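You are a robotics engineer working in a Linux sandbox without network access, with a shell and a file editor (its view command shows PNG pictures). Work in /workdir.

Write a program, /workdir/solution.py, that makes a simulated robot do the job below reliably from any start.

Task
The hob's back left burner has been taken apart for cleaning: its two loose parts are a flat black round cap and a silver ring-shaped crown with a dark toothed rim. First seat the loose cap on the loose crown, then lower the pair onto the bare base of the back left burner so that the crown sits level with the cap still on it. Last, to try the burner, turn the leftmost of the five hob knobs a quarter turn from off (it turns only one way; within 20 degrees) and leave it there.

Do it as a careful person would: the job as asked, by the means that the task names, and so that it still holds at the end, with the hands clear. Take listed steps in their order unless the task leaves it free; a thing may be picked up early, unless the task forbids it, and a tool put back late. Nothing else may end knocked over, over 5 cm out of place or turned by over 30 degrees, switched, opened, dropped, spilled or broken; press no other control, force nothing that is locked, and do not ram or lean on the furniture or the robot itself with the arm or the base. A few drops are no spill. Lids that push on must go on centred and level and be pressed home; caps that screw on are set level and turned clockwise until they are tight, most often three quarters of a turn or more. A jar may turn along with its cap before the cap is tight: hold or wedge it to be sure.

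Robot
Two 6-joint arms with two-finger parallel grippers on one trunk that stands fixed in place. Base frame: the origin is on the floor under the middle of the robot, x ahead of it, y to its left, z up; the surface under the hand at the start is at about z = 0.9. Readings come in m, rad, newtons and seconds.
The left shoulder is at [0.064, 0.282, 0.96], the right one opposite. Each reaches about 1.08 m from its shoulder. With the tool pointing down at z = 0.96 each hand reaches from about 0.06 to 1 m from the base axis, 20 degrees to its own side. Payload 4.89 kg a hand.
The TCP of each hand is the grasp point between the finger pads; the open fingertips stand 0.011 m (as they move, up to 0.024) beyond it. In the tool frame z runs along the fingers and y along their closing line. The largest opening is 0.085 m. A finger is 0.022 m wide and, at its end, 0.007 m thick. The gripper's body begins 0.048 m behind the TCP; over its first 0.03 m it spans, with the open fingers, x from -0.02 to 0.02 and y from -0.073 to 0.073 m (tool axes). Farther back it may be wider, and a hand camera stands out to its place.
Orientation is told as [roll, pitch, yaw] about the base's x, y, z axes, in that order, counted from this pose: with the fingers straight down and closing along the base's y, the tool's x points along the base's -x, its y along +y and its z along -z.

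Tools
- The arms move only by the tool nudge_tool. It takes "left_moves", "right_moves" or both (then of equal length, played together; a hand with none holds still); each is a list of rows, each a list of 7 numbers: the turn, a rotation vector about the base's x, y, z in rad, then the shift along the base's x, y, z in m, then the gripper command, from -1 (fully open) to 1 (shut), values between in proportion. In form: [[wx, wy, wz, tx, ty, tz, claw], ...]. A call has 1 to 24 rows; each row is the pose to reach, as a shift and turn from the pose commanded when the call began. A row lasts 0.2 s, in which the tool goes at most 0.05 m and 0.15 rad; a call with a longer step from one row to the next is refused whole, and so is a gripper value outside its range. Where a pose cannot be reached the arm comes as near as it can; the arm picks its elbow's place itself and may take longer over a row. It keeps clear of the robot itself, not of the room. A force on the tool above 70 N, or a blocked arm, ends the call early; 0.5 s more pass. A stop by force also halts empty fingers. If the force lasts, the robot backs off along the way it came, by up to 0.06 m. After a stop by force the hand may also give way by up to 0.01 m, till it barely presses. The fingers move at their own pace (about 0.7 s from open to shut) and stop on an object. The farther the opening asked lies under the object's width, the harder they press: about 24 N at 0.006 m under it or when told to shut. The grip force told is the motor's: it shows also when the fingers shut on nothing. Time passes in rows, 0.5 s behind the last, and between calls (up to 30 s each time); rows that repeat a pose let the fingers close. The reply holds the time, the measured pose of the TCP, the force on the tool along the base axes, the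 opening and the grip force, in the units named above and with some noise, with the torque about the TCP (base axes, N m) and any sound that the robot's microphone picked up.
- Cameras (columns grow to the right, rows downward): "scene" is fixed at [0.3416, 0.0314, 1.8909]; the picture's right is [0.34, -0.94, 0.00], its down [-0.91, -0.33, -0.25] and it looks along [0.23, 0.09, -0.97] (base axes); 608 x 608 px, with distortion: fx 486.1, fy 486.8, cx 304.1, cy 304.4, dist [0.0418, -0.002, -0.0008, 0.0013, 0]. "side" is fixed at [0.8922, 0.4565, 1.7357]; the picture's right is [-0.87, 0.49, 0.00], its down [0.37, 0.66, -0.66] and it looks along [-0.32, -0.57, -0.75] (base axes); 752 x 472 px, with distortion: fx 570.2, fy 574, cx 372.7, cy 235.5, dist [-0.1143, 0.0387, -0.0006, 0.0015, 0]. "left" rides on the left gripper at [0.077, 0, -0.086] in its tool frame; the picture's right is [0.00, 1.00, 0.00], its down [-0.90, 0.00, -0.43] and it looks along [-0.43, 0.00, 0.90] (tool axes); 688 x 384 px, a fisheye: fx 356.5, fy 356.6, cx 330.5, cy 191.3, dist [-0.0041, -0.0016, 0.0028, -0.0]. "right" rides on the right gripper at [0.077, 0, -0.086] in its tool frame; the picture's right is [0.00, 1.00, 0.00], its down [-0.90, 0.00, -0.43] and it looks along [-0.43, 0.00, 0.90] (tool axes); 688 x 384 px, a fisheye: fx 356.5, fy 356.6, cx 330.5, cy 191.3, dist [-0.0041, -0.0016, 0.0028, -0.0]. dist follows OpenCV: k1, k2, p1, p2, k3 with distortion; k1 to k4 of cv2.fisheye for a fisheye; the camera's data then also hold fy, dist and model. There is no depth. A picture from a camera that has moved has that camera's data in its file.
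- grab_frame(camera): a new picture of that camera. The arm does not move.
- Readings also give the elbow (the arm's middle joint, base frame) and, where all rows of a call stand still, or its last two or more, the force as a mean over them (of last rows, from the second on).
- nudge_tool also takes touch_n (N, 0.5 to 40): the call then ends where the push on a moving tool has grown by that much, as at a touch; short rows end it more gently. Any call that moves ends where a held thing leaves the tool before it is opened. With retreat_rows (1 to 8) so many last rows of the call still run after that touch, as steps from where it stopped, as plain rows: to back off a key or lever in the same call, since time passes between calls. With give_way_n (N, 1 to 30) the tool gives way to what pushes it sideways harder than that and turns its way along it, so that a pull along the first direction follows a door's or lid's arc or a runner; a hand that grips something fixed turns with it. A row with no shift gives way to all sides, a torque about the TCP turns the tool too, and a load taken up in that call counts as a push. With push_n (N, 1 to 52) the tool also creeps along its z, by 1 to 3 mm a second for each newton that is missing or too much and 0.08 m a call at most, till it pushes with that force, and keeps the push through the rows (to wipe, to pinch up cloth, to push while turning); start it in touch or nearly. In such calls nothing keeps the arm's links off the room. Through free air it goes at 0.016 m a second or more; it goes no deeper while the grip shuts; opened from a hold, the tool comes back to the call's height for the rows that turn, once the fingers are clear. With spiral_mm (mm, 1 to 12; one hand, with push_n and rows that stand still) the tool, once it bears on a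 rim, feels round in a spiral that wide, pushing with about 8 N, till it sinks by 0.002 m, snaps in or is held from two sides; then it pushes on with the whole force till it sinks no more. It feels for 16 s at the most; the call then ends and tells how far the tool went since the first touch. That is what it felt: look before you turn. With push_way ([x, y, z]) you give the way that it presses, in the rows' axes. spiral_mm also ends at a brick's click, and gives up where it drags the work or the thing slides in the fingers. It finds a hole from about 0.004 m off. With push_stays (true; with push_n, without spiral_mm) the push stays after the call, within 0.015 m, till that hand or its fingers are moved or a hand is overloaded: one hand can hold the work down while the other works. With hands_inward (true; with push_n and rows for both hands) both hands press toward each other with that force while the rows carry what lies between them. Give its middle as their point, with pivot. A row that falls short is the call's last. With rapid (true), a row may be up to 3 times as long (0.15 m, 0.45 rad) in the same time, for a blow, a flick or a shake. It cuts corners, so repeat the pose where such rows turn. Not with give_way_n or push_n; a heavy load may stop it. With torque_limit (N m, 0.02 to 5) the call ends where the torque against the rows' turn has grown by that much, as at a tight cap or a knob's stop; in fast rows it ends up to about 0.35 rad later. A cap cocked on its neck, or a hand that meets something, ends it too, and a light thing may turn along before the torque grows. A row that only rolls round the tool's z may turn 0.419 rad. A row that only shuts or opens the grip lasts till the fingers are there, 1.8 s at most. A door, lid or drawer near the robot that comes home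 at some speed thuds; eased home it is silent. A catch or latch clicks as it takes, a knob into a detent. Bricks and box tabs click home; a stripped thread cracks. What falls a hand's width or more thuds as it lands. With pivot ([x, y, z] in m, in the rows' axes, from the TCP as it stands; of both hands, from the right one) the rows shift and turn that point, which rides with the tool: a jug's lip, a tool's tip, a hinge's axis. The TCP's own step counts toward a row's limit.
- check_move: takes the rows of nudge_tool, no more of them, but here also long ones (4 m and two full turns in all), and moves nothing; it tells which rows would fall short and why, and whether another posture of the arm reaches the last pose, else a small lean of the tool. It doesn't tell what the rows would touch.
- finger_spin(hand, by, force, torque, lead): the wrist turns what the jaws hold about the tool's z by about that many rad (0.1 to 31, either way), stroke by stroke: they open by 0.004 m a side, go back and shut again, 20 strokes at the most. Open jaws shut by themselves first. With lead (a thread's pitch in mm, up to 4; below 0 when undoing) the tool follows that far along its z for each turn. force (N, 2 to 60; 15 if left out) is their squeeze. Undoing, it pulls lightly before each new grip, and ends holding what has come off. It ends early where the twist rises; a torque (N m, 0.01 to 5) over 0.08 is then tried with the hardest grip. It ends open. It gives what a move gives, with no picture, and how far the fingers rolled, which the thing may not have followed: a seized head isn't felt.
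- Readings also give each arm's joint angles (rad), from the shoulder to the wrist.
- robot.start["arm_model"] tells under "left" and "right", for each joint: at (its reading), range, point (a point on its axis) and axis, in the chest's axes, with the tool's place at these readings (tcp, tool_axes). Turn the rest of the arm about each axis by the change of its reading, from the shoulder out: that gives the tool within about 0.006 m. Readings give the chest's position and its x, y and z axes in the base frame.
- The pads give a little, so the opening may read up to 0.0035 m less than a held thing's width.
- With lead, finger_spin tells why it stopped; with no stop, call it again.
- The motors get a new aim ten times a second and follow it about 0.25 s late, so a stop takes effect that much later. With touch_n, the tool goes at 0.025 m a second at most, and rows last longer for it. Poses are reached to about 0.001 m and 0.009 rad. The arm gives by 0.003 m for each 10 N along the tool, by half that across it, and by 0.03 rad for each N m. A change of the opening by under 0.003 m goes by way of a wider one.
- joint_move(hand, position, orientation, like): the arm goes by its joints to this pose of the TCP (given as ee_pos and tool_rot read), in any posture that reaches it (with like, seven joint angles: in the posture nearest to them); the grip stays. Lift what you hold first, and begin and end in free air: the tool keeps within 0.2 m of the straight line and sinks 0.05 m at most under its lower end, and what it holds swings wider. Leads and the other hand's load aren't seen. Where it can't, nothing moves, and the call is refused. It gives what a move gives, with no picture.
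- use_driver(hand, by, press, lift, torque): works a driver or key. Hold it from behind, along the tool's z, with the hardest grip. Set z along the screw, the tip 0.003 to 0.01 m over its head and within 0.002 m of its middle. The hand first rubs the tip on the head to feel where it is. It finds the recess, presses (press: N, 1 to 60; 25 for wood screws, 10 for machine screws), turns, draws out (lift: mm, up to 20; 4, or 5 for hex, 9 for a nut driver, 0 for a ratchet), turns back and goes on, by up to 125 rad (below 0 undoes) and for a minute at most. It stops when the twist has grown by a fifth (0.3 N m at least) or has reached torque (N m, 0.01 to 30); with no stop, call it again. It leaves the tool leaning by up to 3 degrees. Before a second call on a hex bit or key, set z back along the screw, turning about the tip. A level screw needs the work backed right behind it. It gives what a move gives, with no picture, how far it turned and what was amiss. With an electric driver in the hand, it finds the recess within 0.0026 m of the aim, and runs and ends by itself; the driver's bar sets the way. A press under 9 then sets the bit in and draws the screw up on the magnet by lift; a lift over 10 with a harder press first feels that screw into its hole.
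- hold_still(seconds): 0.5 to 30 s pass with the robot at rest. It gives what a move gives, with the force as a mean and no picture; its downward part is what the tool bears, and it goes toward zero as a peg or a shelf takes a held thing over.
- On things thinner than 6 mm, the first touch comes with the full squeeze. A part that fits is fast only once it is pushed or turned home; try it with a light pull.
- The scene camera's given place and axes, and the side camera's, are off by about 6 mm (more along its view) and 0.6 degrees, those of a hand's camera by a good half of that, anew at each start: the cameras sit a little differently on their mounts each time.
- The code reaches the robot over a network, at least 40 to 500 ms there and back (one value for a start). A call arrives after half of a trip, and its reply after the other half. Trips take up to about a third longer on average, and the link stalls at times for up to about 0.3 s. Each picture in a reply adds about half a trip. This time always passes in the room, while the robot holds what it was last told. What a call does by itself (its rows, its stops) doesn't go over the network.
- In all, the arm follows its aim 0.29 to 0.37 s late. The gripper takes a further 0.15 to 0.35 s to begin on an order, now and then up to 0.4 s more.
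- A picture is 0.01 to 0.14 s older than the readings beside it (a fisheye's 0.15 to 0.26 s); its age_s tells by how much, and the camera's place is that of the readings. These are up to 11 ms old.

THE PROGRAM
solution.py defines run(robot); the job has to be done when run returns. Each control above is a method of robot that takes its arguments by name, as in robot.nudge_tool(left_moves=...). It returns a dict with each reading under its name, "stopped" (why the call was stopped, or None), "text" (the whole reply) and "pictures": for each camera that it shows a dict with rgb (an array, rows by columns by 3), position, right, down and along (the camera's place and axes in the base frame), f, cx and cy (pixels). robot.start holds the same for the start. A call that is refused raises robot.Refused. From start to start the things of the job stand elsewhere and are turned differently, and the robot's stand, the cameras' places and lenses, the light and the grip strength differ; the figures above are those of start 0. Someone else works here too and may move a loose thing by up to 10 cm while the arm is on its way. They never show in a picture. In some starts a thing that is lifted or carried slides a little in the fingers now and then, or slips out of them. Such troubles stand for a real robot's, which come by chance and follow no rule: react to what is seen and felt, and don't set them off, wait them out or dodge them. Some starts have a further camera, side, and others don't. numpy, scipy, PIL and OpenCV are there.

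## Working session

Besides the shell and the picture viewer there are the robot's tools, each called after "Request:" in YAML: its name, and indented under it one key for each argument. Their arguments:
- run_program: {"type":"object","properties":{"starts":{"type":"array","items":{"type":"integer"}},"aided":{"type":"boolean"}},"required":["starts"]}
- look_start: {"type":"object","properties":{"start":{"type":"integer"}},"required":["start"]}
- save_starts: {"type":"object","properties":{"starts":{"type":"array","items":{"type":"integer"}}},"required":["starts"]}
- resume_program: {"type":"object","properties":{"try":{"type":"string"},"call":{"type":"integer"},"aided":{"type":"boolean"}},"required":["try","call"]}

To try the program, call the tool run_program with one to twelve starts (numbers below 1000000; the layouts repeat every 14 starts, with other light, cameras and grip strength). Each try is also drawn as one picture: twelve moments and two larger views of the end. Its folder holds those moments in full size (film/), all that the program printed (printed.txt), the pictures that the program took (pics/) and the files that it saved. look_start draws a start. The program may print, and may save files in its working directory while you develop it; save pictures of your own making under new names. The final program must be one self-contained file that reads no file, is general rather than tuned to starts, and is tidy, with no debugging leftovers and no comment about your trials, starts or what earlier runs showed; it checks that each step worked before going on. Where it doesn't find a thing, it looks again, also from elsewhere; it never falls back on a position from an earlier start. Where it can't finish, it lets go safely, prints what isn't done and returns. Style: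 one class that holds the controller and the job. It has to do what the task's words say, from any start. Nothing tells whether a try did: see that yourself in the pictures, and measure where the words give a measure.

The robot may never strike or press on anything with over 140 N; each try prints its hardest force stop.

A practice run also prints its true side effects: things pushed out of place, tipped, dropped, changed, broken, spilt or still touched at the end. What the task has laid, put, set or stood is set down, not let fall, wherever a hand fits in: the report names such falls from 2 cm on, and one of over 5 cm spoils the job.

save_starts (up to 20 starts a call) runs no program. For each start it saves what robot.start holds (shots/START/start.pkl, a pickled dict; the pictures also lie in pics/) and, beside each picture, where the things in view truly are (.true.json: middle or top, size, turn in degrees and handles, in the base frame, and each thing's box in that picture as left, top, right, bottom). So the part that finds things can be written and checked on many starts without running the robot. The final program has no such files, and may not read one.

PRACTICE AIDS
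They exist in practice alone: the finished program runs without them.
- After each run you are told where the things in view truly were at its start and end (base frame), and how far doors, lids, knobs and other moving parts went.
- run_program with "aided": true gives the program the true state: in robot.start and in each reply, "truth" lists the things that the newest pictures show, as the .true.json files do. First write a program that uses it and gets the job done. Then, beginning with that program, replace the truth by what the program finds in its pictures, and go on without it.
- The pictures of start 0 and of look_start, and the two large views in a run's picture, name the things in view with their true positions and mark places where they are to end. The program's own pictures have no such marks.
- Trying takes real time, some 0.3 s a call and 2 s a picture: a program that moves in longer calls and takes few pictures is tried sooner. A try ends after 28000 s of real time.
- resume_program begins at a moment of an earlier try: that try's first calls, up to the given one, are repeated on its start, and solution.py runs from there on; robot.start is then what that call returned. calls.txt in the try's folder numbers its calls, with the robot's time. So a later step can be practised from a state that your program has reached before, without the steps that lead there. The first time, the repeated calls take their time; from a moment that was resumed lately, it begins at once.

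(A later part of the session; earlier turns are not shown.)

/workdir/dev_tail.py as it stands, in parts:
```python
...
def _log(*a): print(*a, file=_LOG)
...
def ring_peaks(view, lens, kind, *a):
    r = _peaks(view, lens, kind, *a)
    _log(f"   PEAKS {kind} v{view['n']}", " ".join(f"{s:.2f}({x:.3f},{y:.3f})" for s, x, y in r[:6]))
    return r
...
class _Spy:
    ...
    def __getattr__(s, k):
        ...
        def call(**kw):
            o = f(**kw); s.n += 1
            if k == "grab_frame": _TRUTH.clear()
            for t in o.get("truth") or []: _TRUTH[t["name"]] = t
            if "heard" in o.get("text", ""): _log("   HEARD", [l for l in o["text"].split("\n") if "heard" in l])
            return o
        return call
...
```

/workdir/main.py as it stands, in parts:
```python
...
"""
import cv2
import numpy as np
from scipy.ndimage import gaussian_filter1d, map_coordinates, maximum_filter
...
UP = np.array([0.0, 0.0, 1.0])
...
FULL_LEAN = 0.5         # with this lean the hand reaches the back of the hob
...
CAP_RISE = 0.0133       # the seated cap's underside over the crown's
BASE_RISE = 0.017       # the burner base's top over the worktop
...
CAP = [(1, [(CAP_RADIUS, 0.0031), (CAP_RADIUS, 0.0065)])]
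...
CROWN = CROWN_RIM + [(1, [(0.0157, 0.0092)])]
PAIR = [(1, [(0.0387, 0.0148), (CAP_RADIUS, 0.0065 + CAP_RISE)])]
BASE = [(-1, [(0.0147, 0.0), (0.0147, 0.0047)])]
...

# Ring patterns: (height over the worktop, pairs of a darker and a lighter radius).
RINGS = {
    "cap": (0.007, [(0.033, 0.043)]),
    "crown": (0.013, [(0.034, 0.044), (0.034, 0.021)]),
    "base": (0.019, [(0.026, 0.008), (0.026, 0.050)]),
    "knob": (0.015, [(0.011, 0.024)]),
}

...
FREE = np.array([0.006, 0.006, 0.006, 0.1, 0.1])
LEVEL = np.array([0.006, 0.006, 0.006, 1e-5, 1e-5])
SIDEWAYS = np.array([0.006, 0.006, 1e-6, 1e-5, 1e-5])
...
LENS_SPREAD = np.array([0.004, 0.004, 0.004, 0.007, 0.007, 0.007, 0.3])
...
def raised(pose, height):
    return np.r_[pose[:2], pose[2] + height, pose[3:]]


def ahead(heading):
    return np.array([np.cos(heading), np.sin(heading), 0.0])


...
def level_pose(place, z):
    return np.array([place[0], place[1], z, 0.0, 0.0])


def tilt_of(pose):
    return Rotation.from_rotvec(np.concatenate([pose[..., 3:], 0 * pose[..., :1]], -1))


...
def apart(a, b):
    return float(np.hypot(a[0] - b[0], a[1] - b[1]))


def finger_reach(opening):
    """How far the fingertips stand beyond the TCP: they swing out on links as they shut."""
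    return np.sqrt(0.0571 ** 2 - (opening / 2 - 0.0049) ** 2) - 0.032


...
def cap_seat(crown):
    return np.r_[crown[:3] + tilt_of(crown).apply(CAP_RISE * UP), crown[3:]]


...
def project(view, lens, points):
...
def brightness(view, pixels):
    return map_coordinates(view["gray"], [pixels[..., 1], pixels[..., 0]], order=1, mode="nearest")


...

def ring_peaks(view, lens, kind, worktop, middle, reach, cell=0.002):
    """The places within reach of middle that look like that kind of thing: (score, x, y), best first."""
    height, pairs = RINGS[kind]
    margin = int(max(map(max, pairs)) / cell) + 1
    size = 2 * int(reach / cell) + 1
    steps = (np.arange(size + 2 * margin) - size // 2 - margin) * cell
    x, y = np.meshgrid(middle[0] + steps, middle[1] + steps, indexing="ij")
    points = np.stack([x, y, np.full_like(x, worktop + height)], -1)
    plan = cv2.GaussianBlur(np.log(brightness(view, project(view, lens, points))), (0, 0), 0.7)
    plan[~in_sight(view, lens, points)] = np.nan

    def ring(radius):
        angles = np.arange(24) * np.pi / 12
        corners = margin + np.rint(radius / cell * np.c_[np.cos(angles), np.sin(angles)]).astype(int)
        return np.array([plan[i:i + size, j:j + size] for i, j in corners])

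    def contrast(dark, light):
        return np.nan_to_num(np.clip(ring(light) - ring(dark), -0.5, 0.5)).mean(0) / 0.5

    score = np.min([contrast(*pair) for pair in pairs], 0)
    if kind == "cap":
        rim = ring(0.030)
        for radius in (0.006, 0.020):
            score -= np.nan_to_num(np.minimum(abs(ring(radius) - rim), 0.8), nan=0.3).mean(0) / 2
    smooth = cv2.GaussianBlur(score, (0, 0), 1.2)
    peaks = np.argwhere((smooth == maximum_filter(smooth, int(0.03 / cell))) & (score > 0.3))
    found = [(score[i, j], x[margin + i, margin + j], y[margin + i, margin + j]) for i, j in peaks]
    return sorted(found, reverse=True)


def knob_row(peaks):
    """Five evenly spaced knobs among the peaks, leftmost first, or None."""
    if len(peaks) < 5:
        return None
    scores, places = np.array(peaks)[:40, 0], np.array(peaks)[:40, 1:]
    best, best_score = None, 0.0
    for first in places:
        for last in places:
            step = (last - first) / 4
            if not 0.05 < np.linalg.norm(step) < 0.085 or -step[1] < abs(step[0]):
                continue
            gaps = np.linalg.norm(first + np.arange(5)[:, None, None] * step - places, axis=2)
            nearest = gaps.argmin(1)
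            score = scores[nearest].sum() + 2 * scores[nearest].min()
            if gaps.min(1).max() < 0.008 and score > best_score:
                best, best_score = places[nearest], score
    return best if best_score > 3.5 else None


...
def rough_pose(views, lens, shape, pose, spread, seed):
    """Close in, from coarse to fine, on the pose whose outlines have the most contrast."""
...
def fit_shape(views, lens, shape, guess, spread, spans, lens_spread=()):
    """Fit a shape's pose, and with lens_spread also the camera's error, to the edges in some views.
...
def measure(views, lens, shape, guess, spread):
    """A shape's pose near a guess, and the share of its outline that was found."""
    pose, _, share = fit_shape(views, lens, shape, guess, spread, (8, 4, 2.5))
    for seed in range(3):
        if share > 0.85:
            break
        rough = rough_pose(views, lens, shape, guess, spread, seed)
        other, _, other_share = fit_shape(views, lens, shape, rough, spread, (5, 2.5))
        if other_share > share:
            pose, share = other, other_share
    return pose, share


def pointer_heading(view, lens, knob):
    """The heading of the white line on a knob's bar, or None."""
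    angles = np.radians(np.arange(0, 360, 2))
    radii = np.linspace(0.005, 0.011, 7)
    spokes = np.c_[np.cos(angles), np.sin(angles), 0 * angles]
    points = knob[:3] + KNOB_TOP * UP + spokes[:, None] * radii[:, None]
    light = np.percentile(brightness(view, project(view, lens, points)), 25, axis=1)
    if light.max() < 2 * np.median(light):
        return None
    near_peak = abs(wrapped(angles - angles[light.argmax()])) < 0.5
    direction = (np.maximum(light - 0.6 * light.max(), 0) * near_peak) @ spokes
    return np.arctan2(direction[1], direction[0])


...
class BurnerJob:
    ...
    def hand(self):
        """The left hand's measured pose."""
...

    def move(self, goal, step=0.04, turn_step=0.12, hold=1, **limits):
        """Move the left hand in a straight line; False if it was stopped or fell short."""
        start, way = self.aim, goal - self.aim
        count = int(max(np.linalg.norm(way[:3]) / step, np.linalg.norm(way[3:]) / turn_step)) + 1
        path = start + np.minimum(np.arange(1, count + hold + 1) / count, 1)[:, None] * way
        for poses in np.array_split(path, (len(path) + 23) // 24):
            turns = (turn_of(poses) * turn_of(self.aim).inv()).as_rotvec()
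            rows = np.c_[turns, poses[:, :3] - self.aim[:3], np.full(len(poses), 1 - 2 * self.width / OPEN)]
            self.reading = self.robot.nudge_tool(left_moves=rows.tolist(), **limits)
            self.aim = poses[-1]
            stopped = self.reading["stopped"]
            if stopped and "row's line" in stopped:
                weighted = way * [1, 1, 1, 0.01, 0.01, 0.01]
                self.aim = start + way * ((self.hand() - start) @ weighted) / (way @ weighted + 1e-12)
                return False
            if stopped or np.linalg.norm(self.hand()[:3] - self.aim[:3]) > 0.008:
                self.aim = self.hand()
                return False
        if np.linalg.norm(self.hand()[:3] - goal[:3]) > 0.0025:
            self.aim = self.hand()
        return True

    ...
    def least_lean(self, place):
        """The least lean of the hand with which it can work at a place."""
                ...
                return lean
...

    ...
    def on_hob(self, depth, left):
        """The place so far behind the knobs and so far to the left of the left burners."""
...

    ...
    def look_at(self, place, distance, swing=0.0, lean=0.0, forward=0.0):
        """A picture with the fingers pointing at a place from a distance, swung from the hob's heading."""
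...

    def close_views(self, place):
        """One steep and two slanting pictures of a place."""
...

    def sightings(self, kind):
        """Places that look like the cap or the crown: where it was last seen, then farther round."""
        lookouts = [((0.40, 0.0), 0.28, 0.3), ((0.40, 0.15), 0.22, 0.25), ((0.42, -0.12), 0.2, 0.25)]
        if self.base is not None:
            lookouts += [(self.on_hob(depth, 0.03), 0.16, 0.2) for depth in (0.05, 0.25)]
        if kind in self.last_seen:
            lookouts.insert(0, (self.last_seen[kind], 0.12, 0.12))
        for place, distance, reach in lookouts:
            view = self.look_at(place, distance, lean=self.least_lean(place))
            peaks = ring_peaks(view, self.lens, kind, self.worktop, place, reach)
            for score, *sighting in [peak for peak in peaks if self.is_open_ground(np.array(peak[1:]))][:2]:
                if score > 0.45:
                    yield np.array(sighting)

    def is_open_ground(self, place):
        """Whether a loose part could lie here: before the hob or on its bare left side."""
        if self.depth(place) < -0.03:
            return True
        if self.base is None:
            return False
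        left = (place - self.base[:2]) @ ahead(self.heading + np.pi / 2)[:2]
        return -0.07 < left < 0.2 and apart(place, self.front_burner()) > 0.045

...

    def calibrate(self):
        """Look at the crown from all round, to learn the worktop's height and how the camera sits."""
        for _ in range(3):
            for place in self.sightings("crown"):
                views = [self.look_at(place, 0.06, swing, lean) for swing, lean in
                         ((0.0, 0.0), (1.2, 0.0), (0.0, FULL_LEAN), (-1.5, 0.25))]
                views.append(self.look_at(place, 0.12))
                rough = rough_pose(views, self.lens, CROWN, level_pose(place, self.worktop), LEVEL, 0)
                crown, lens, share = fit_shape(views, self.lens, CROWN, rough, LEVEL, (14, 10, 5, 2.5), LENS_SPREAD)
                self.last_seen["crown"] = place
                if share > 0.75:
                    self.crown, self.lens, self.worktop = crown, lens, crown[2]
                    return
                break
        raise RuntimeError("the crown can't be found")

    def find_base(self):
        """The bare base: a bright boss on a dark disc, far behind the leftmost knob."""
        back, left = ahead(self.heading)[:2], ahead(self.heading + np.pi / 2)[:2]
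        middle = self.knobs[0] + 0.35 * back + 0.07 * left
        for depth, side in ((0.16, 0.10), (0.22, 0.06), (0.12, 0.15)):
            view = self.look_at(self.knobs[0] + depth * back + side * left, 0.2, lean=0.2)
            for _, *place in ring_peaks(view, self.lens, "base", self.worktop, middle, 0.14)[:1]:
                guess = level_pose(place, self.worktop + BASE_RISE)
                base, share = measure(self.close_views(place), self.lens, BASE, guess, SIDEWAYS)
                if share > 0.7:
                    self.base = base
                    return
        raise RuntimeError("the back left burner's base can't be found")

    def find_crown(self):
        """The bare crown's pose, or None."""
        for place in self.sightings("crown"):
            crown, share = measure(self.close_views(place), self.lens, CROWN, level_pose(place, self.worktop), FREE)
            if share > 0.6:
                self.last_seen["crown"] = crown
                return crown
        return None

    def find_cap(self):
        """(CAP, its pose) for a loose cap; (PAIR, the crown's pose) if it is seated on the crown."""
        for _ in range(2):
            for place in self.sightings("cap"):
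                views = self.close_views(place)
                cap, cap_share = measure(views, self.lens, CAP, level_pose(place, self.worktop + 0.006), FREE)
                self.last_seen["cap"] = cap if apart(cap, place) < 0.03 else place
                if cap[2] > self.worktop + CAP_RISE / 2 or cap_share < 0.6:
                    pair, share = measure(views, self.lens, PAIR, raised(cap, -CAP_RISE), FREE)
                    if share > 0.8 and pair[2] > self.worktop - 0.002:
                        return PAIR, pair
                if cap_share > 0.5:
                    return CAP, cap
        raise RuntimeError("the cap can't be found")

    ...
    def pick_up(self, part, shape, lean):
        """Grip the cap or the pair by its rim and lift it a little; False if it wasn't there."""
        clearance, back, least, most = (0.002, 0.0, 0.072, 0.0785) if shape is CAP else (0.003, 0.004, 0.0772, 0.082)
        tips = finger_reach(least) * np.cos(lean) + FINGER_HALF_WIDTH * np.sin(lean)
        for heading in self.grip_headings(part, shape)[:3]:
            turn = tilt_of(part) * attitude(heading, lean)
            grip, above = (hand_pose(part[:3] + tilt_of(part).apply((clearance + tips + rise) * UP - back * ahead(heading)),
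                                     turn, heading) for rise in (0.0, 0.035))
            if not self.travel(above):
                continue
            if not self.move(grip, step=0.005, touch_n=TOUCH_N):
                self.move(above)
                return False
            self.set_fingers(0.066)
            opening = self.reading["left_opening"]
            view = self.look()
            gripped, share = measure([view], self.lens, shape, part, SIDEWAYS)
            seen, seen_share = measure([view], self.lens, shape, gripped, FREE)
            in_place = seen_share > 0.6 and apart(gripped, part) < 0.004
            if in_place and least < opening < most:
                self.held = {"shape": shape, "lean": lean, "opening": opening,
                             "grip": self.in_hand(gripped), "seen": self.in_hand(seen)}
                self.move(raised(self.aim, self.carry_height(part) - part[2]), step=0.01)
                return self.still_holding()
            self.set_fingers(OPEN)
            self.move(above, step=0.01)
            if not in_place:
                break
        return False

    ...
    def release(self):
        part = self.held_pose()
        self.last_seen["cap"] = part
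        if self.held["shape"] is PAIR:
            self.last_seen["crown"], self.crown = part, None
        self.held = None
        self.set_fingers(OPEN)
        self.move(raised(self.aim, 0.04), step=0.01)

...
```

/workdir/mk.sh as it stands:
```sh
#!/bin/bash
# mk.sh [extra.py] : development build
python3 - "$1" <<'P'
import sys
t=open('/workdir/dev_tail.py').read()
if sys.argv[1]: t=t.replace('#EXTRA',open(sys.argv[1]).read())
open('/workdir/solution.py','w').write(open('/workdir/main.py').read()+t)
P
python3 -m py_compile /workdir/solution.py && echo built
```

```bash
cd /workdir; python3 - <<'E'
s=open('main.py').read()
def rep(a,b,n=1):
    global s
    assert s.count(a)==n,(s.count(a),a)
    s=s.replace(a,b)
rep('''# Ring patterns: (height over the worktop, pairs of a darker and a lighter radius).
RINGS = {
    "cap": (0.007, [(0.033, 0.043)]),
    "crown": (0.013, [(0.034, 0.044), (0.034, 0.021)]),
    "base": (0.019, [(0.026, 0.008), (0.026, 0.050)]),
    "knob": (0.015, [(0.011, 0.024)]),
}''','''# Ring patterns: (height over the thing's pose, pairs of a darker and a lighter radius).
RINGS = {
    "cap": (0.0065, [(0.033, 0.043)]),
    "crown": (0.013, [(0.034, 0.044), (0.034, 0.021)]),
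    "base": (0.002, [(0.026, 0.008), (0.026, 0.050)]),
    "knob": (0.015, [(0.011, 0.024)]),
}''')
rep('''def ring_peaks(view, lens, kind, worktop, middle, reach, cell=0.002):
    """The places within reach of middle that look like that kind of thing: (score, x, y), best first."""''','''def ring_peaks(view, lens, kind, level, middle, reach, cell=0.002):
    """The places on a level, within reach of middle, that look like that kind of thing.

    Each is (score, x, y, level), the best first.
    """''')
rep('np.full_like(x, worktop + height)','np.full_like(x, level + height)')
rep('y[margin + i, margin + j]) for i, j in peaks]','y[margin + i, margin + j], level) for i, j in peaks]')
rep('np.array(peaks)[:40, 1:]','np.array(peaks)[:40, 1:3]')
rep('''    for seed in range(3):
        if share > 0.85:
            break
        rough = rough_pose(views, lens, shape, guess, spread, seed)
''','''    for seed, boldness in enumerate((1, 1, 2)):
        if share > 0.85:
            break
        rough = rough_pose(views, lens, shape, guess, spread * [boldness, boldness, boldness, 1, 1], seed)
''')
rep('''def pointer_heading''','''def is_plain(view, lens, cap):
    """Whether a dark disc is dark all over like the cap, without the crown's silver ring."""
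    spokes = tilt_of(cap).apply([ahead(angle) for angle in np.arange(24) * np.pi / 12])
    inner, outer = (np.median(brightness(view, project(view, lens, cap[:3] + 0.005 * UP + radius * spokes)))
                    for radius in (0.021, 0.033))
    return inner < 1.5 * outer


def pointer_heading''')
rep('''        if np.linalg.norm(self.hand()[:3] - goal[:3]) > 0.0025:
            self.aim = self.hand()
        return True''','''        if np.linalg.norm(way[:3]) < 0.06:
            # Short moves end nearest to their aim, so they show how far the reckoning has drifted.
            self.aim[:3] += 0.2 * (self.hand() - self.aim)[:3]
        return True''')
a=s.index('    def sightings'); b=s.index('    def is_open_ground')
s=s[:a]+'''    def sightings(self, kind):
        """Rough poses where the cap or the crown may be: where it was last, then farther round."""
        lookouts = [((0.40, 0.0), 0.28, 0.3), ((0.40, 0.15), 0.22, 0.25), ((0.42, -0.12), 0.2, 0.25)]
        if self.base is not None:
            lookouts += [(self.on_hob(depth, 0.03), 0.16, 0.2) for depth in (0.05, 0.25)]
        if kind in self.last_seen:
            lookouts.insert(0, (self.last_seen[kind], 0.14, 0.14))
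            yield self.last_seen[kind]
        for place, distance, reach in lookouts:
            view = self.look_at(place, distance, lean=self.least_lean(place))
            peaks = sorted((peak for rise in (0.0, 0.015, 0.03)
                            for peak in ring_peaks(view, self.lens, kind, self.worktop + rise, place, reach)),
                           key=lambda peak: peak[0] - 3 * peak[3], reverse=True)
            tried = []
            for score, x, y, z in peaks:
                pose = level_pose((x, y), z)
                if score > 0.45 and len(tried) < 2 and self.is_open_ground(pose) and all(
                        apart(pose, other) > 0.04 for other in tried):
                    tried.append(pose)
                    yield pose

'''+s[b:]
rep("left = (place - self.base[:2]) @","left = (place - self.base)[:2] @")
a=s.index('    def calibrate'); b=s.index('    def find_base')
s=s[:a]+'''    def calibrate(self):
        """Look at the crown from all round, to learn the worktop's height and how the camera sits."""
        aside = 0.07 * ahead(self.heading + np.pi / 2)
        for _ in range(3):
            for place in itertools.islice(self.sightings("crown"), 1):
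                views = [self.look_at(place, 0.06), self.look_at(place, 0.06, swing=1.2),
                         self.look_at(place[:3] - aside, 0.06, lean=FULL_LEAN),
                         self.look_at(place[:3] + aside, 0.06, lean=FULL_LEAN),
                         self.look_at(place, 0.06, swing=-1.5), self.look_at(place, 0.12)]
                rough = rough_pose(views, self.lens, CROWN, place, LEVEL, 0)
                crown, lens, share = fit_shape(views, self.lens, CROWN, rough, LEVEL, (14, 10, 5, 2.5), LENS_SPREAD)
                if share > 0.75:
                    self.crown = self.last_seen["crown"] = crown
                    self.lens, self.worktop = lens, crown[2]
                    return
        raise RuntimeError("the crown can't be found")

'''+s[b:]
rep('import cv2\n','import itertools\n\nimport cv2\n')
rep('''            for _, *place in ring_peaks(view, self.lens, "base", self.worktop, middle, 0.14)[:1]:
                guess = level_pose(place, self.worktop + BASE_RISE)
                base, share = measure(self.close_views(place), self.lens, BASE, guess, SIDEWAYS)''','''            for _, x, y, z in ring_peaks(view, self.lens, "base", self.worktop + BASE_RISE, middle, 0.14)[:1]:
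                base, share = measure(self.close_views((x, y)), self.lens, BASE, level_pose((x, y), z), SIDEWAYS)''')
rep("CROWN, level_pose(place, self.worktop), FREE)","CROWN, place, FREE)")
a=s.index('                cap, cap_share = measure(views, self.lens, CAP'); b=s.index('        raise RuntimeError("the cap can')
s=s[:a]+'''                cap, cap_share = measure(views, self.lens, CAP, place, FREE)
                if cap_share < 0.4 or not is_plain(views[0], self.lens, cap):
                    continue
                self.last_seen["cap"] = cap
                if cap[2] > self.worktop + CAP_RISE / 2:
                    pair, share = measure(views, self.lens, PAIR, raised(cap, -CAP_RISE), FREE)
                    if share > 0.8 and pair[2] > self.worktop - 0.002:
                        return PAIR, pair
                if cap_share > 0.5:
                    return CAP, cap
'''+s[b:]
rep('''        tips = finger_reach(least) * np.cos(lean)''','''        tips = finger_reach(0.076) * np.cos(lean)''')
rep("(0.003, 0.004, 0.0772, 0.082)","(0.002, 0.004, 0.0772, 0.082)")
rep('''        self.last_seen["cap"] = part
        if self.held["shape"] is PAIR:
            self.last_seen["crown"], self.crown = part, None
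''','''        self.last_seen["cap"] = part
        if self.held["shape"] is PAIR:
            self.last_seen, self.crown = {"cap": cap_seat(part), "crown": part}, None
''')
open('main.py','w').write(s)
t=open('dev_tail.py').read()
t=t.replace('for s, x, y in r[:6]))','for s, x, y, z in r[:4]), round(a[0], 3))')
t=t.replace('''            if "heard" in o.get("text", ""): _log("   HEARD", [l for l in o["text"].split("\\n") if "heard" in l])''','''            odd = [l for l in o.get("text", "").split("\\n") if l.strip() and not l.startswith(("time", "left_", "right_", "chest", "every row", "stopped in row", "truth"))]
            if odd and k == "nudge_tool": _log("   TEXT", [l[:200] for l in odd])''')
open('dev_tail.py','w').write(t)
E
./mk.sh
```

```text
built
```

Request:
run_program:
  starts: [1,2,3,5,9,11]
  aided: true

```text
start 1: the program ran to its end; ended at 191 s after 121 calls; force stops 0; side effects: none; picture: runs/009_start1/film.png
truly, at the start (base frame, m): medium burner cap middle [0.418, -0.118, 0.904], turned -145.0 degrees; back left burner crown top [0.45, 0.05, 0.916], turned -90.0 degrees; medium burner crown middle [0.45, 0.05, 0.908], turned -90.0 degrees; back left burner knob middle [0.569, -0.103, 0.916], turned to 0.0 degrees (shut 0.0, open 150.0); front right burner knob middle [0.569, -0.301, 0.916], turned to 0.0 degrees (shut 0.0, open 150.0); middle burner knob middle [0.569, -0.235, 0.916], turned to 0.0 degrees (shut 0.0, open 150.0); back right burner knob middle [0.569, -0.367, 0.916], turned to 0.0 degrees (shut 0.0, open 150.0); front left burner knob middle [0.569, -0.169, 0.916], turned to 0.0 degrees (shut 0.0, open 150.0); small saucepan middle [0.739, -0.244, 0.996], turned -175.0 degrees; egg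 middle [0.805, -0.198, 0.975], turned 42.0 degrees; egg middle [0.824, -0.264, 0.975], turned 148.0 degrees
truly, at the end (base frame, m): medium burner cap middle [0.905, -0.025, 0.935], turned 178.0 degrees; back left burner crown top [0.905, -0.024, 0.934], turned -90.0 degrees; medium burner crown middle [0.905, -0.024, 0.926], turned -90.0 degrees; back left burner knob middle [0.569, -0.103, 0.916], turned to 90.0 degrees (shut 0.0, open 150.0); striped tea towel middle [0.666, 0.23, 0.911]; top narrow unit drawer middle [0.59, 0.225, 0.778], slid to 0.0 (shut 0.0, open 0.66); small burner cap middle [0.698, -0.032, 0.935], turned -90.0 degrees; left pan support middle [0.38, 0.555, 0.922], turned 0.0 degrees; small burner crown middle [0.698, -0.031, 0.926], turned -90.0 degrees
truly, parts that move: back left burner knob turns from 0 (shut) to 150 (open) degrees: 0 at the start, 0 to 90 on the way, 90 at the end; front right burner knob turns from 0 (shut) to 150 (open) degrees: 0 at the start, 0 to 0 on the way, 0 at the end; middle burner knob turns from 0 (shut) to 150 (open) degrees: 0 at the start, 0 to 0 on the way, 0 at the end; back right burner knob turns from 0 (shut) to 150 (open) degrees: 0 at the start, 0 to 0 on the way, 0 at the end; front left burner knob turns from 0 (shut) to 150 (open) degrees: 0 at the start, 0 to 0 on the way, 0 at the end; top narrow unit drawer slides from 0 (shut) to 660 (open) mm: 0 at the start, 0 to 0 on the way, 0 at the end; second narrow unit drawer slides from 0 (shut) to 660 (open) mm: 0 at the start, 0 to 0 on the way, 0 at the end; top wide unit pan drawer slides from 0 (shut) to 660 (open) mm: 0 at the start, 0 to 0 on the way, 0 at the end
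Done: the burner is together and its knob is turned a quarter turn.

start 2: the program ran to its end; ended at 179 s after 107 calls; force stops 0; side effects: none; picture: runs/009_start2/film.png
truly, at the start (base frame, m): medium burner cap middle [0.486, -0.014, 0.904], turned -83.0 degrees; back left burner crown top [0.45, 0.15, 0.916], turned -90.0 degrees; medium burner crown middle [0.45, 0.15, 0.908], turned -90.0 degrees; back left burner knob middle [0.569, -0.003, 0.916], turned to 0.0 degrees (shut 0.0, open 150.0); front right burner knob middle [0.569, -0.201, 0.916], turned to 0.0 degrees (shut 0.0, open 150.0); middle burner knob middle [0.569, -0.135, 0.916], turned to 0.0 degrees (shut 0.0, open 150.0); back right burner knob middle [0.569, -0.267, 0.916], turned to 0.0 degrees (shut 0.0, open 150.0); front left burner knob middle [0.569, -0.069, 0.916], turned to 0.0 degrees (shut 0.0, open 150.0); small saucepan middle [0.739, -0.145, 0.996], turned -176.0 degrees; egg middle [0.805, -0.098, 0.975], turned 42.0 degrees; egg middle [0.824, -0.165, 0.975], turned 148.0 degrees; wok burner cap middle [0.803, -0.136, 0.932], turned -90.0 degrees; wok burner crown middle [0.803, -0.136, 0.924], turned -90.0 degrees; centre pan support middle [0.807, -0.135, 0.927], turned -90.0 degrees; small burner cap middle [0.699, 0.068, 0.935], turned -90.0 degrees; small burner crown middle [0.699, 0.068, 0.926], turned -90.0 degrees
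truly, at the end (base frame, m): medium burner cap middle [0.904, 0.076, 0.935], turned -83.0 degrees; back left burner crown top [0.904, 0.075, 0.934], turned -90.0 degrees; medium burner crown middle [0.904, 0.075, 0.926], turned -90.0 degrees; back left burner knob middle [0.569, -0.003, 0.916], turned to 89.9 degrees (shut 0.0, open 150.0); striped tea towel middle [0.666, 0.33, 0.911]; small burner cap middle [0.699, 0.068, 0.935], turned -90.0 degrees; small burner crown middle [0.699, 0.068, 0.926], turned -90.0 degrees; front left burner knob middle [0.569, -0.069, 0.916], turned to 0.0 degrees (shut 0.0, open 150.0); middle burner knob middle [0.569, -0.135, 0.916], turned to 0.0 degrees (shut 0.0, open 150.0)
truly, parts that move: back left burner knob turns from 0 (shut) to 150 (open) degrees: 0 at the start, 0 to 89.9 on the way, 89.9 at the end; front right burner knob turns from 0 (shut) to 150 (open) degrees: 0 at the start, 0 to 0 on the way, 0 at the end; middle burner knob turns from 0 (shut) to 150 (open) degrees: 0 at the start, 0 to 0 on the way, 0 at the end; back right burner knob turns from 0 (shut) to 150 (open) degrees: 0 at the start, 0 to 0 on the way, 0 at the end; front left burner knob turns from 0 (shut) to 150 (open) degrees: 0 at the start, 0 to 0 on the way, 0 at the end; pepper grinder head turns from 0 (shut) to 360 (open) degrees: 0 at the start, 0 to 0 on the way, 0 at the end; salt grinder head turns from 0 (shut) to 360 (open) degrees: -0 at the start, -0 to -0 on the way, -0 at the end; kitchen timer dial turns from 0 (shut) to 355 (open) degrees: 0 at the start, 0 to 0 on the way, 0 at the end
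Done: the burner is together and its knob is turned a quarter turn.

start 3: the program ran to its end; ended at 237 s after 150 calls; force stops 0; side effects: none; picture: runs/009_start3/film.png
truly, at the start (base frame, m): medium burner cap middle [0.385, -0.034, 0.904], turned -90.0 degrees; back left burner crown top [0.45, 0.1, 0.916], turned -90.0 degrees; medium burner crown middle [0.45, 0.1, 0.908], turned -90.0 degrees; back left burner knob middle [0.569, -0.053, 0.916], turned to 0.0 degrees (shut 0.0, open 150.0); middle burner knob middle [0.569, -0.185, 0.916], turned to 0.0 degrees (shut 0.0, open 150.0); front right burner knob middle [0.569, -0.251, 0.916], turned to 0.0 degrees (shut 0.0, open 150.0); front left burner knob middle [0.569, -0.119, 0.916], turned to 0.0 degrees (shut 0.0, open 150.0); back right burner knob middle [0.569, -0.317, 0.916], turned to 0.0 degrees (shut 0.0, open 150.0); small saucepan middle [0.738, -0.195, 0.996], turned -176.0 degrees; egg middle [0.805, -0.148, 0.975], turned 42.0 degrees; striped tea towel middle [0.666, 0.28, 0.911]; egg middle [0.824, -0.215, 0.975], turned 148.0 degrees; wok burner cap middle [0.803, -0.186, 0.932], turned -90.0 degrees; small burner cap middle [0.699, 0.018, 0.935], turned -90.0 degrees; wok burner crown middle [0.803, -0.186, 0.924], turned -90.0 degrees; centre pan support middle [0.807, -0.185, 0.927], turned -90.0 degrees
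truly, at the end (base frame, m): medium burner cap middle [0.904, 0.025, 0.935], turned -95.0 degrees; back left burner crown top [0.904, 0.026, 0.934], turned -93.0 degrees; medium burner crown middle [0.904, 0.026, 0.926], turned -93.0 degrees; back left burner knob middle [0.569, -0.053, 0.916], turned to 89.7 degrees (shut 0.0, open 150.0); striped tea towel middle [0.666, 0.28, 0.911]; small burner cap middle [0.699, 0.018, 0.935], turned -90.0 degrees; small burner crown middle [0.699, 0.018, 0.926], turned -90.0 degrees; top narrow unit drawer middle [0.59, 0.275, 0.778], slid to 0.0 (shut 0.0, open 0.66); front left burner knob middle [0.569, -0.119, 0.916], turned to 0.0 degrees (shut 0.0, open 150.0)
truly, parts that move: back left burner knob turns from 0 (shut) to 150 (open) degrees: 0 at the start, 0 to 89.7 on the way, 89.7 at the end; middle burner knob turns from 0 (shut) to 150 (open) degrees: 0 at the start, 0 to 0 on the way, 0 at the end; front right burner knob turns from 0 (shut) to 150 (open) degrees: 0 at the start, 0 to 0 on the way, 0 at the end; front left burner knob turns from 0 (shut) to 150 (open) degrees: 0 at the start, 0 to 0 on the way, 0 at the end; back right burner knob turns from 0 (shut) to 150 (open) degrees: 0 at the start, 0 to 0 on the way, 0 at the end; top narrow unit drawer slides from 0 (shut) to 660 (open) mm: 0 at the start, 0 to 0 on the way, 0 at the end; second narrow unit drawer slides from 0 (shut) to 660 (open) mm: 0 at the start, 0 to 0 on the way, 0 at the end; top wide unit pan drawer slides from 0 (shut) to 660 (open) mm: 0 at the start, 0 to 0 on the way, 0 at the end
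Done: the burner is together and its knob is turned a quarter turn.

start 5: the program ran to its end; ended at 175 s after 108 calls; force stops 0; side effects: none; picture: runs/009_start5/film.png
truly, at the start (base frame, m): medium burner cap middle [0.521, -0.069, 0.904], turned -7.0 degrees; back left burner crown top [0.5, 0.15, 0.916], turned -90.0 degrees; medium burner crown middle [0.5, 0.15, 0.908], turned -90.0 degrees; back left burner knob middle [0.619, -0.003, 0.916], turned to 0.0 degrees (shut 0.0, open 150.0); middle burner knob middle [0.619, -0.135, 0.916], turned to 0.0 degrees (shut 0.0, open 150.0); front left burner knob middle [0.619, -0.069, 0.916], turned to 0.0 degrees (shut 0.0, open 150.0); front right burner knob middle [0.619, -0.201, 0.916], turned to 0.0 degrees (shut 0.0, open 150.0); back right burner knob middle [0.619, -0.267, 0.916], turned to 0.0 degrees (shut 0.0, open 150.0); small burner cap middle [0.748, 0.068, 0.935], turned -90.0 degrees; small burner crown middle [0.748, 0.069, 0.926], turned -90.0 degrees; small saucepan middle [0.789, -0.144, 0.996], turned -175.0 degrees; egg middle [0.855, -0.098, 0.975], turned 42.0 degrees
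truly, at the end (base frame, m): medium burner cap middle [0.955, 0.076, 0.935], turned -7.0 degrees; back left burner crown top [0.954, 0.076, 0.934], turned -90.0 degrees; medium burner crown middle [0.954, 0.076, 0.926], turned -90.0 degrees; back left burner knob middle [0.619, -0.003, 0.916], turned to 88.8 degrees (shut 0.0, open 150.0); striped tea towel middle [0.716, 0.33, 0.911]; front left burner knob middle [0.619, -0.069, 0.916], turned to 0.0 degrees (shut 0.0, open 150.0); small burner cap middle [0.748, 0.068, 0.935], turned -90.0 degrees; small burner crown middle [0.748, 0.069, 0.926], turned -90.0 degrees; top narrow unit drawer middle [0.64, 0.325, 0.778], slid to 0.0 (shut 0.0, open 0.66)
truly, parts that move: back left burner knob turns from 0 (shut) to 150 (open) degrees: 0 at the start, 0 to 88.8 on the way, 88.8 at the end; middle burner knob turns from 0 (shut) to 150 (open) degrees: 0 at the start, 0 to 0 on the way, 0 at the end; front left burner knob turns from 0 (shut) to 150 (open) degrees: 0 at the start, 0 to 0 on the way, 0 at the end; front right burner knob turns from 0 (shut) to 150 (open) degrees: 0 at the start, 0 to 0 on the way, 0 at the end; back right burner knob turns from 0 (shut) to 150 (open) degrees: 0 at the start, 0 to 0 on the way, 0 at the end; top wide unit pan drawer slides from 0 (shut) to 660 (open) mm: 0 at the start, 0 to 0 on the way, 0 at the end; pepper grinder head turns from 0 (shut) to 360 (open) degrees: 0 at the start, 0 to 0 on the way, 0 at the end; salt grinder head turns from 0 (shut) to 360 (open) degrees: -0 at the start, -0 to -0 on the way, -0 at the end
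Done: the burner is together and its knob is turned a quarter turn.

start 9: the program ran to its end; ended at 199 s after 121 calls; force stops 0; side effects: none; picture: runs/009_start9/film.png
truly, at the start (base frame, m): medium burner cap middle [0.34, -0.012, 0.904], turned -2.0 degrees; back left burner crown top [0.4, 0.1, 0.916], turned -90.0 degrees; medium burner crown middle [0.4, 0.1, 0.908], turned -90.0 degrees; back left burner knob middle [0.519, -0.053, 0.916], turned to 0.0 degrees (shut 0.0, open 150.0); middle burner knob middle [0.519, -0.185, 0.916], turned to 0.0 degrees (shut 0.0, open 150.0); front right burner knob middle [0.519, -0.251, 0.916], turned to 0.0 degrees (shut 0.0, open 150.0); small burner cap middle [0.649, 0.018, 0.935], turned -90.0 degrees; striped tea towel middle [0.616, 0.28, 0.911]; front left burner knob middle [0.519, -0.119, 0.916], turned to 0.0 degrees (shut 0.0, open 150.0); back right burner knob middle [0.519, -0.317, 0.916], turned to 0.0 degrees (shut 0.0, open 150.0); small burner crown middle [0.649, 0.018, 0.926], turned -90.0 degrees; small saucepan middle [0.688, -0.195, 0.996], turned -176.0 degrees
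truly, at the end (base frame, m): medium burner cap middle [0.855, 0.026, 0.935], turned -23.0 degrees; back left burner crown top [0.854, 0.027, 0.934], turned -90.0 degrees; medium burner crown middle [0.854, 0.027, 0.926], turned -90.0 degrees; back left burner knob middle [0.519, -0.053, 0.916], turned to 89.6 degrees (shut 0.0, open 150.0); striped tea towel middle [0.616, 0.28, 0.911]; small burner cap middle [0.649, 0.018, 0.935], turned -90.0 degrees; small burner crown middle [0.649, 0.018, 0.926], turned -90.0 degrees; front left burner knob middle [0.519, -0.119, 0.916], turned to 0.0 degrees (shut 0.0, open 150.0)
truly, parts that move: back left burner knob turns from 0 (shut) to 150 (open) degrees: 0 at the start, 0 to 89.6 on the way, 89.6 at the end; middle burner knob turns from 0 (shut) to 150 (open) degrees: 0 at the start, 0 to 0 on the way, 0 at the end; front right burner knob turns from 0 (shut) to 150 (open) degrees: 0 at the start, 0 to 0 on the way, 0 at the end; front left burner knob turns from 0 (shut) to 150 (open) degrees: 0 at the start, 0 to 0 on the way, 0 at the end; back right burner knob turns from 0 (shut) to 150 (open) degrees: 0 at the start, 0 to 0 on the way, 0 at the end; pepper grinder head turns from 0 (shut) to 360 (open) degrees: 0 at the start, 0 to 0 on the way, 0 at the end; salt grinder head turns from 0 (shut) to 360 (open) degrees: -0 at the start, -0 to -0 on the way, -0 at the end; kitchen timer dial turns from 0 (shut) to 355 (open) degrees: 0 at the start, 0 to 0 on the way, 0 at the end
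Done: the burner is together and its knob is turned a quarter turn.

start 11: the program ran to its end; ended at 198 s after 107 calls; force stops 0; side effects: none; picture: runs/009_start11/film.png
truly, at the start (base frame, m): medium burner cap middle [0.421, -0.121, 0.904], turned 103.0 degrees; back left burner crown top [0.5, 0.1, 0.916], turned -90.0 degrees; medium burner crown middle [0.5, 0.1, 0.908], turned -90.0 degrees; back left burner knob middle [0.619, -0.053, 0.916], turned to 0.0 degrees (shut 0.0, open 150.0); front right burner knob middle [0.619, -0.251, 0.916], turned to 0.0 degrees (shut 0.0, open 150.0); middle burner knob middle [0.619, -0.185, 0.916], turned to 0.0 degrees (shut 0.0, open 150.0); striped tea towel middle [0.716, 0.28, 0.911]; back right burner knob middle [0.619, -0.317, 0.916], turned to 0.0 degrees (shut 0.0, open 150.0); front left burner knob middle [0.619, -0.119, 0.916], turned to 0.0 degrees (shut 0.0, open 150.0); small burner cap middle [0.748, 0.018, 0.935], turned -90.0 degrees; small burner crown middle [0.748, 0.019, 0.926], turned -90.0 degrees; small saucepan middle [0.789, -0.194, 0.996], turned -175.0 degrees
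truly, at the end (base frame, m): medium burner cap middle [0.955, 0.026, 0.935], turned 102.0 degrees; back left burner crown top [0.955, 0.025, 0.934], turned -90.0 degrees; medium burner crown middle [0.955, 0.025, 0.926], turned -90.0 degrees; back left burner knob middle [0.619, -0.053, 0.916], turned to 89.3 degrees (shut 0.0, open 150.0); striped tea towel middle [0.716, 0.28, 0.911]; small burner cap middle [0.748, 0.018, 0.935], turned -90.0 degrees; small burner crown middle [0.748, 0.019, 0.926], turned -90.0 degrees; top narrow unit drawer middle [0.64, 0.275, 0.778], slid to 0.0 (shut 0.0, open 0.66); front left burner knob middle [0.619, -0.119, 0.916], turned to 0.0 degrees (shut 0.0, open 150.0)
truly, parts that move: back left burner knob turns from 0 (shut) to 150 (open) degrees: 0 at the start, 0 to 89.3 on the way, 89.3 at the end; front right burner knob turns from 0 (shut) to 150 (open) degrees: 0 at the start, 0 to 0 on the way, 0 at the end; middle burner knob turns from 0 (shut) to 150 (open) degrees: 0 at the start, 0 to 0 on the way, 0 at the end; back right burner knob turns from 0 (shut) to 150 (open) degrees: 0 at the start, 0 to 0 on the way, 0 at the end; front left burner knob turns from 0 (shut) to 150 (open) degrees: 0 at the start, 0 to 0 on the way, 0 at the end; pepper grinder head turns from 0 (shut) to 360 (open) degrees: 0 at the start, 0 to 0 on the way, 0 at the end; salt grinder head turns from 0 (shut) to 360 (open) degrees: -0 at the start, -0 to -0 on the way, -0 at the end; top wide unit pan drawer slides from 0 (shut) to 660 (open) mm: 0 at the start, 0 to 0 on the way, 0 at the end
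Done: the burner is together and its knob is turned a quarter turn.
```

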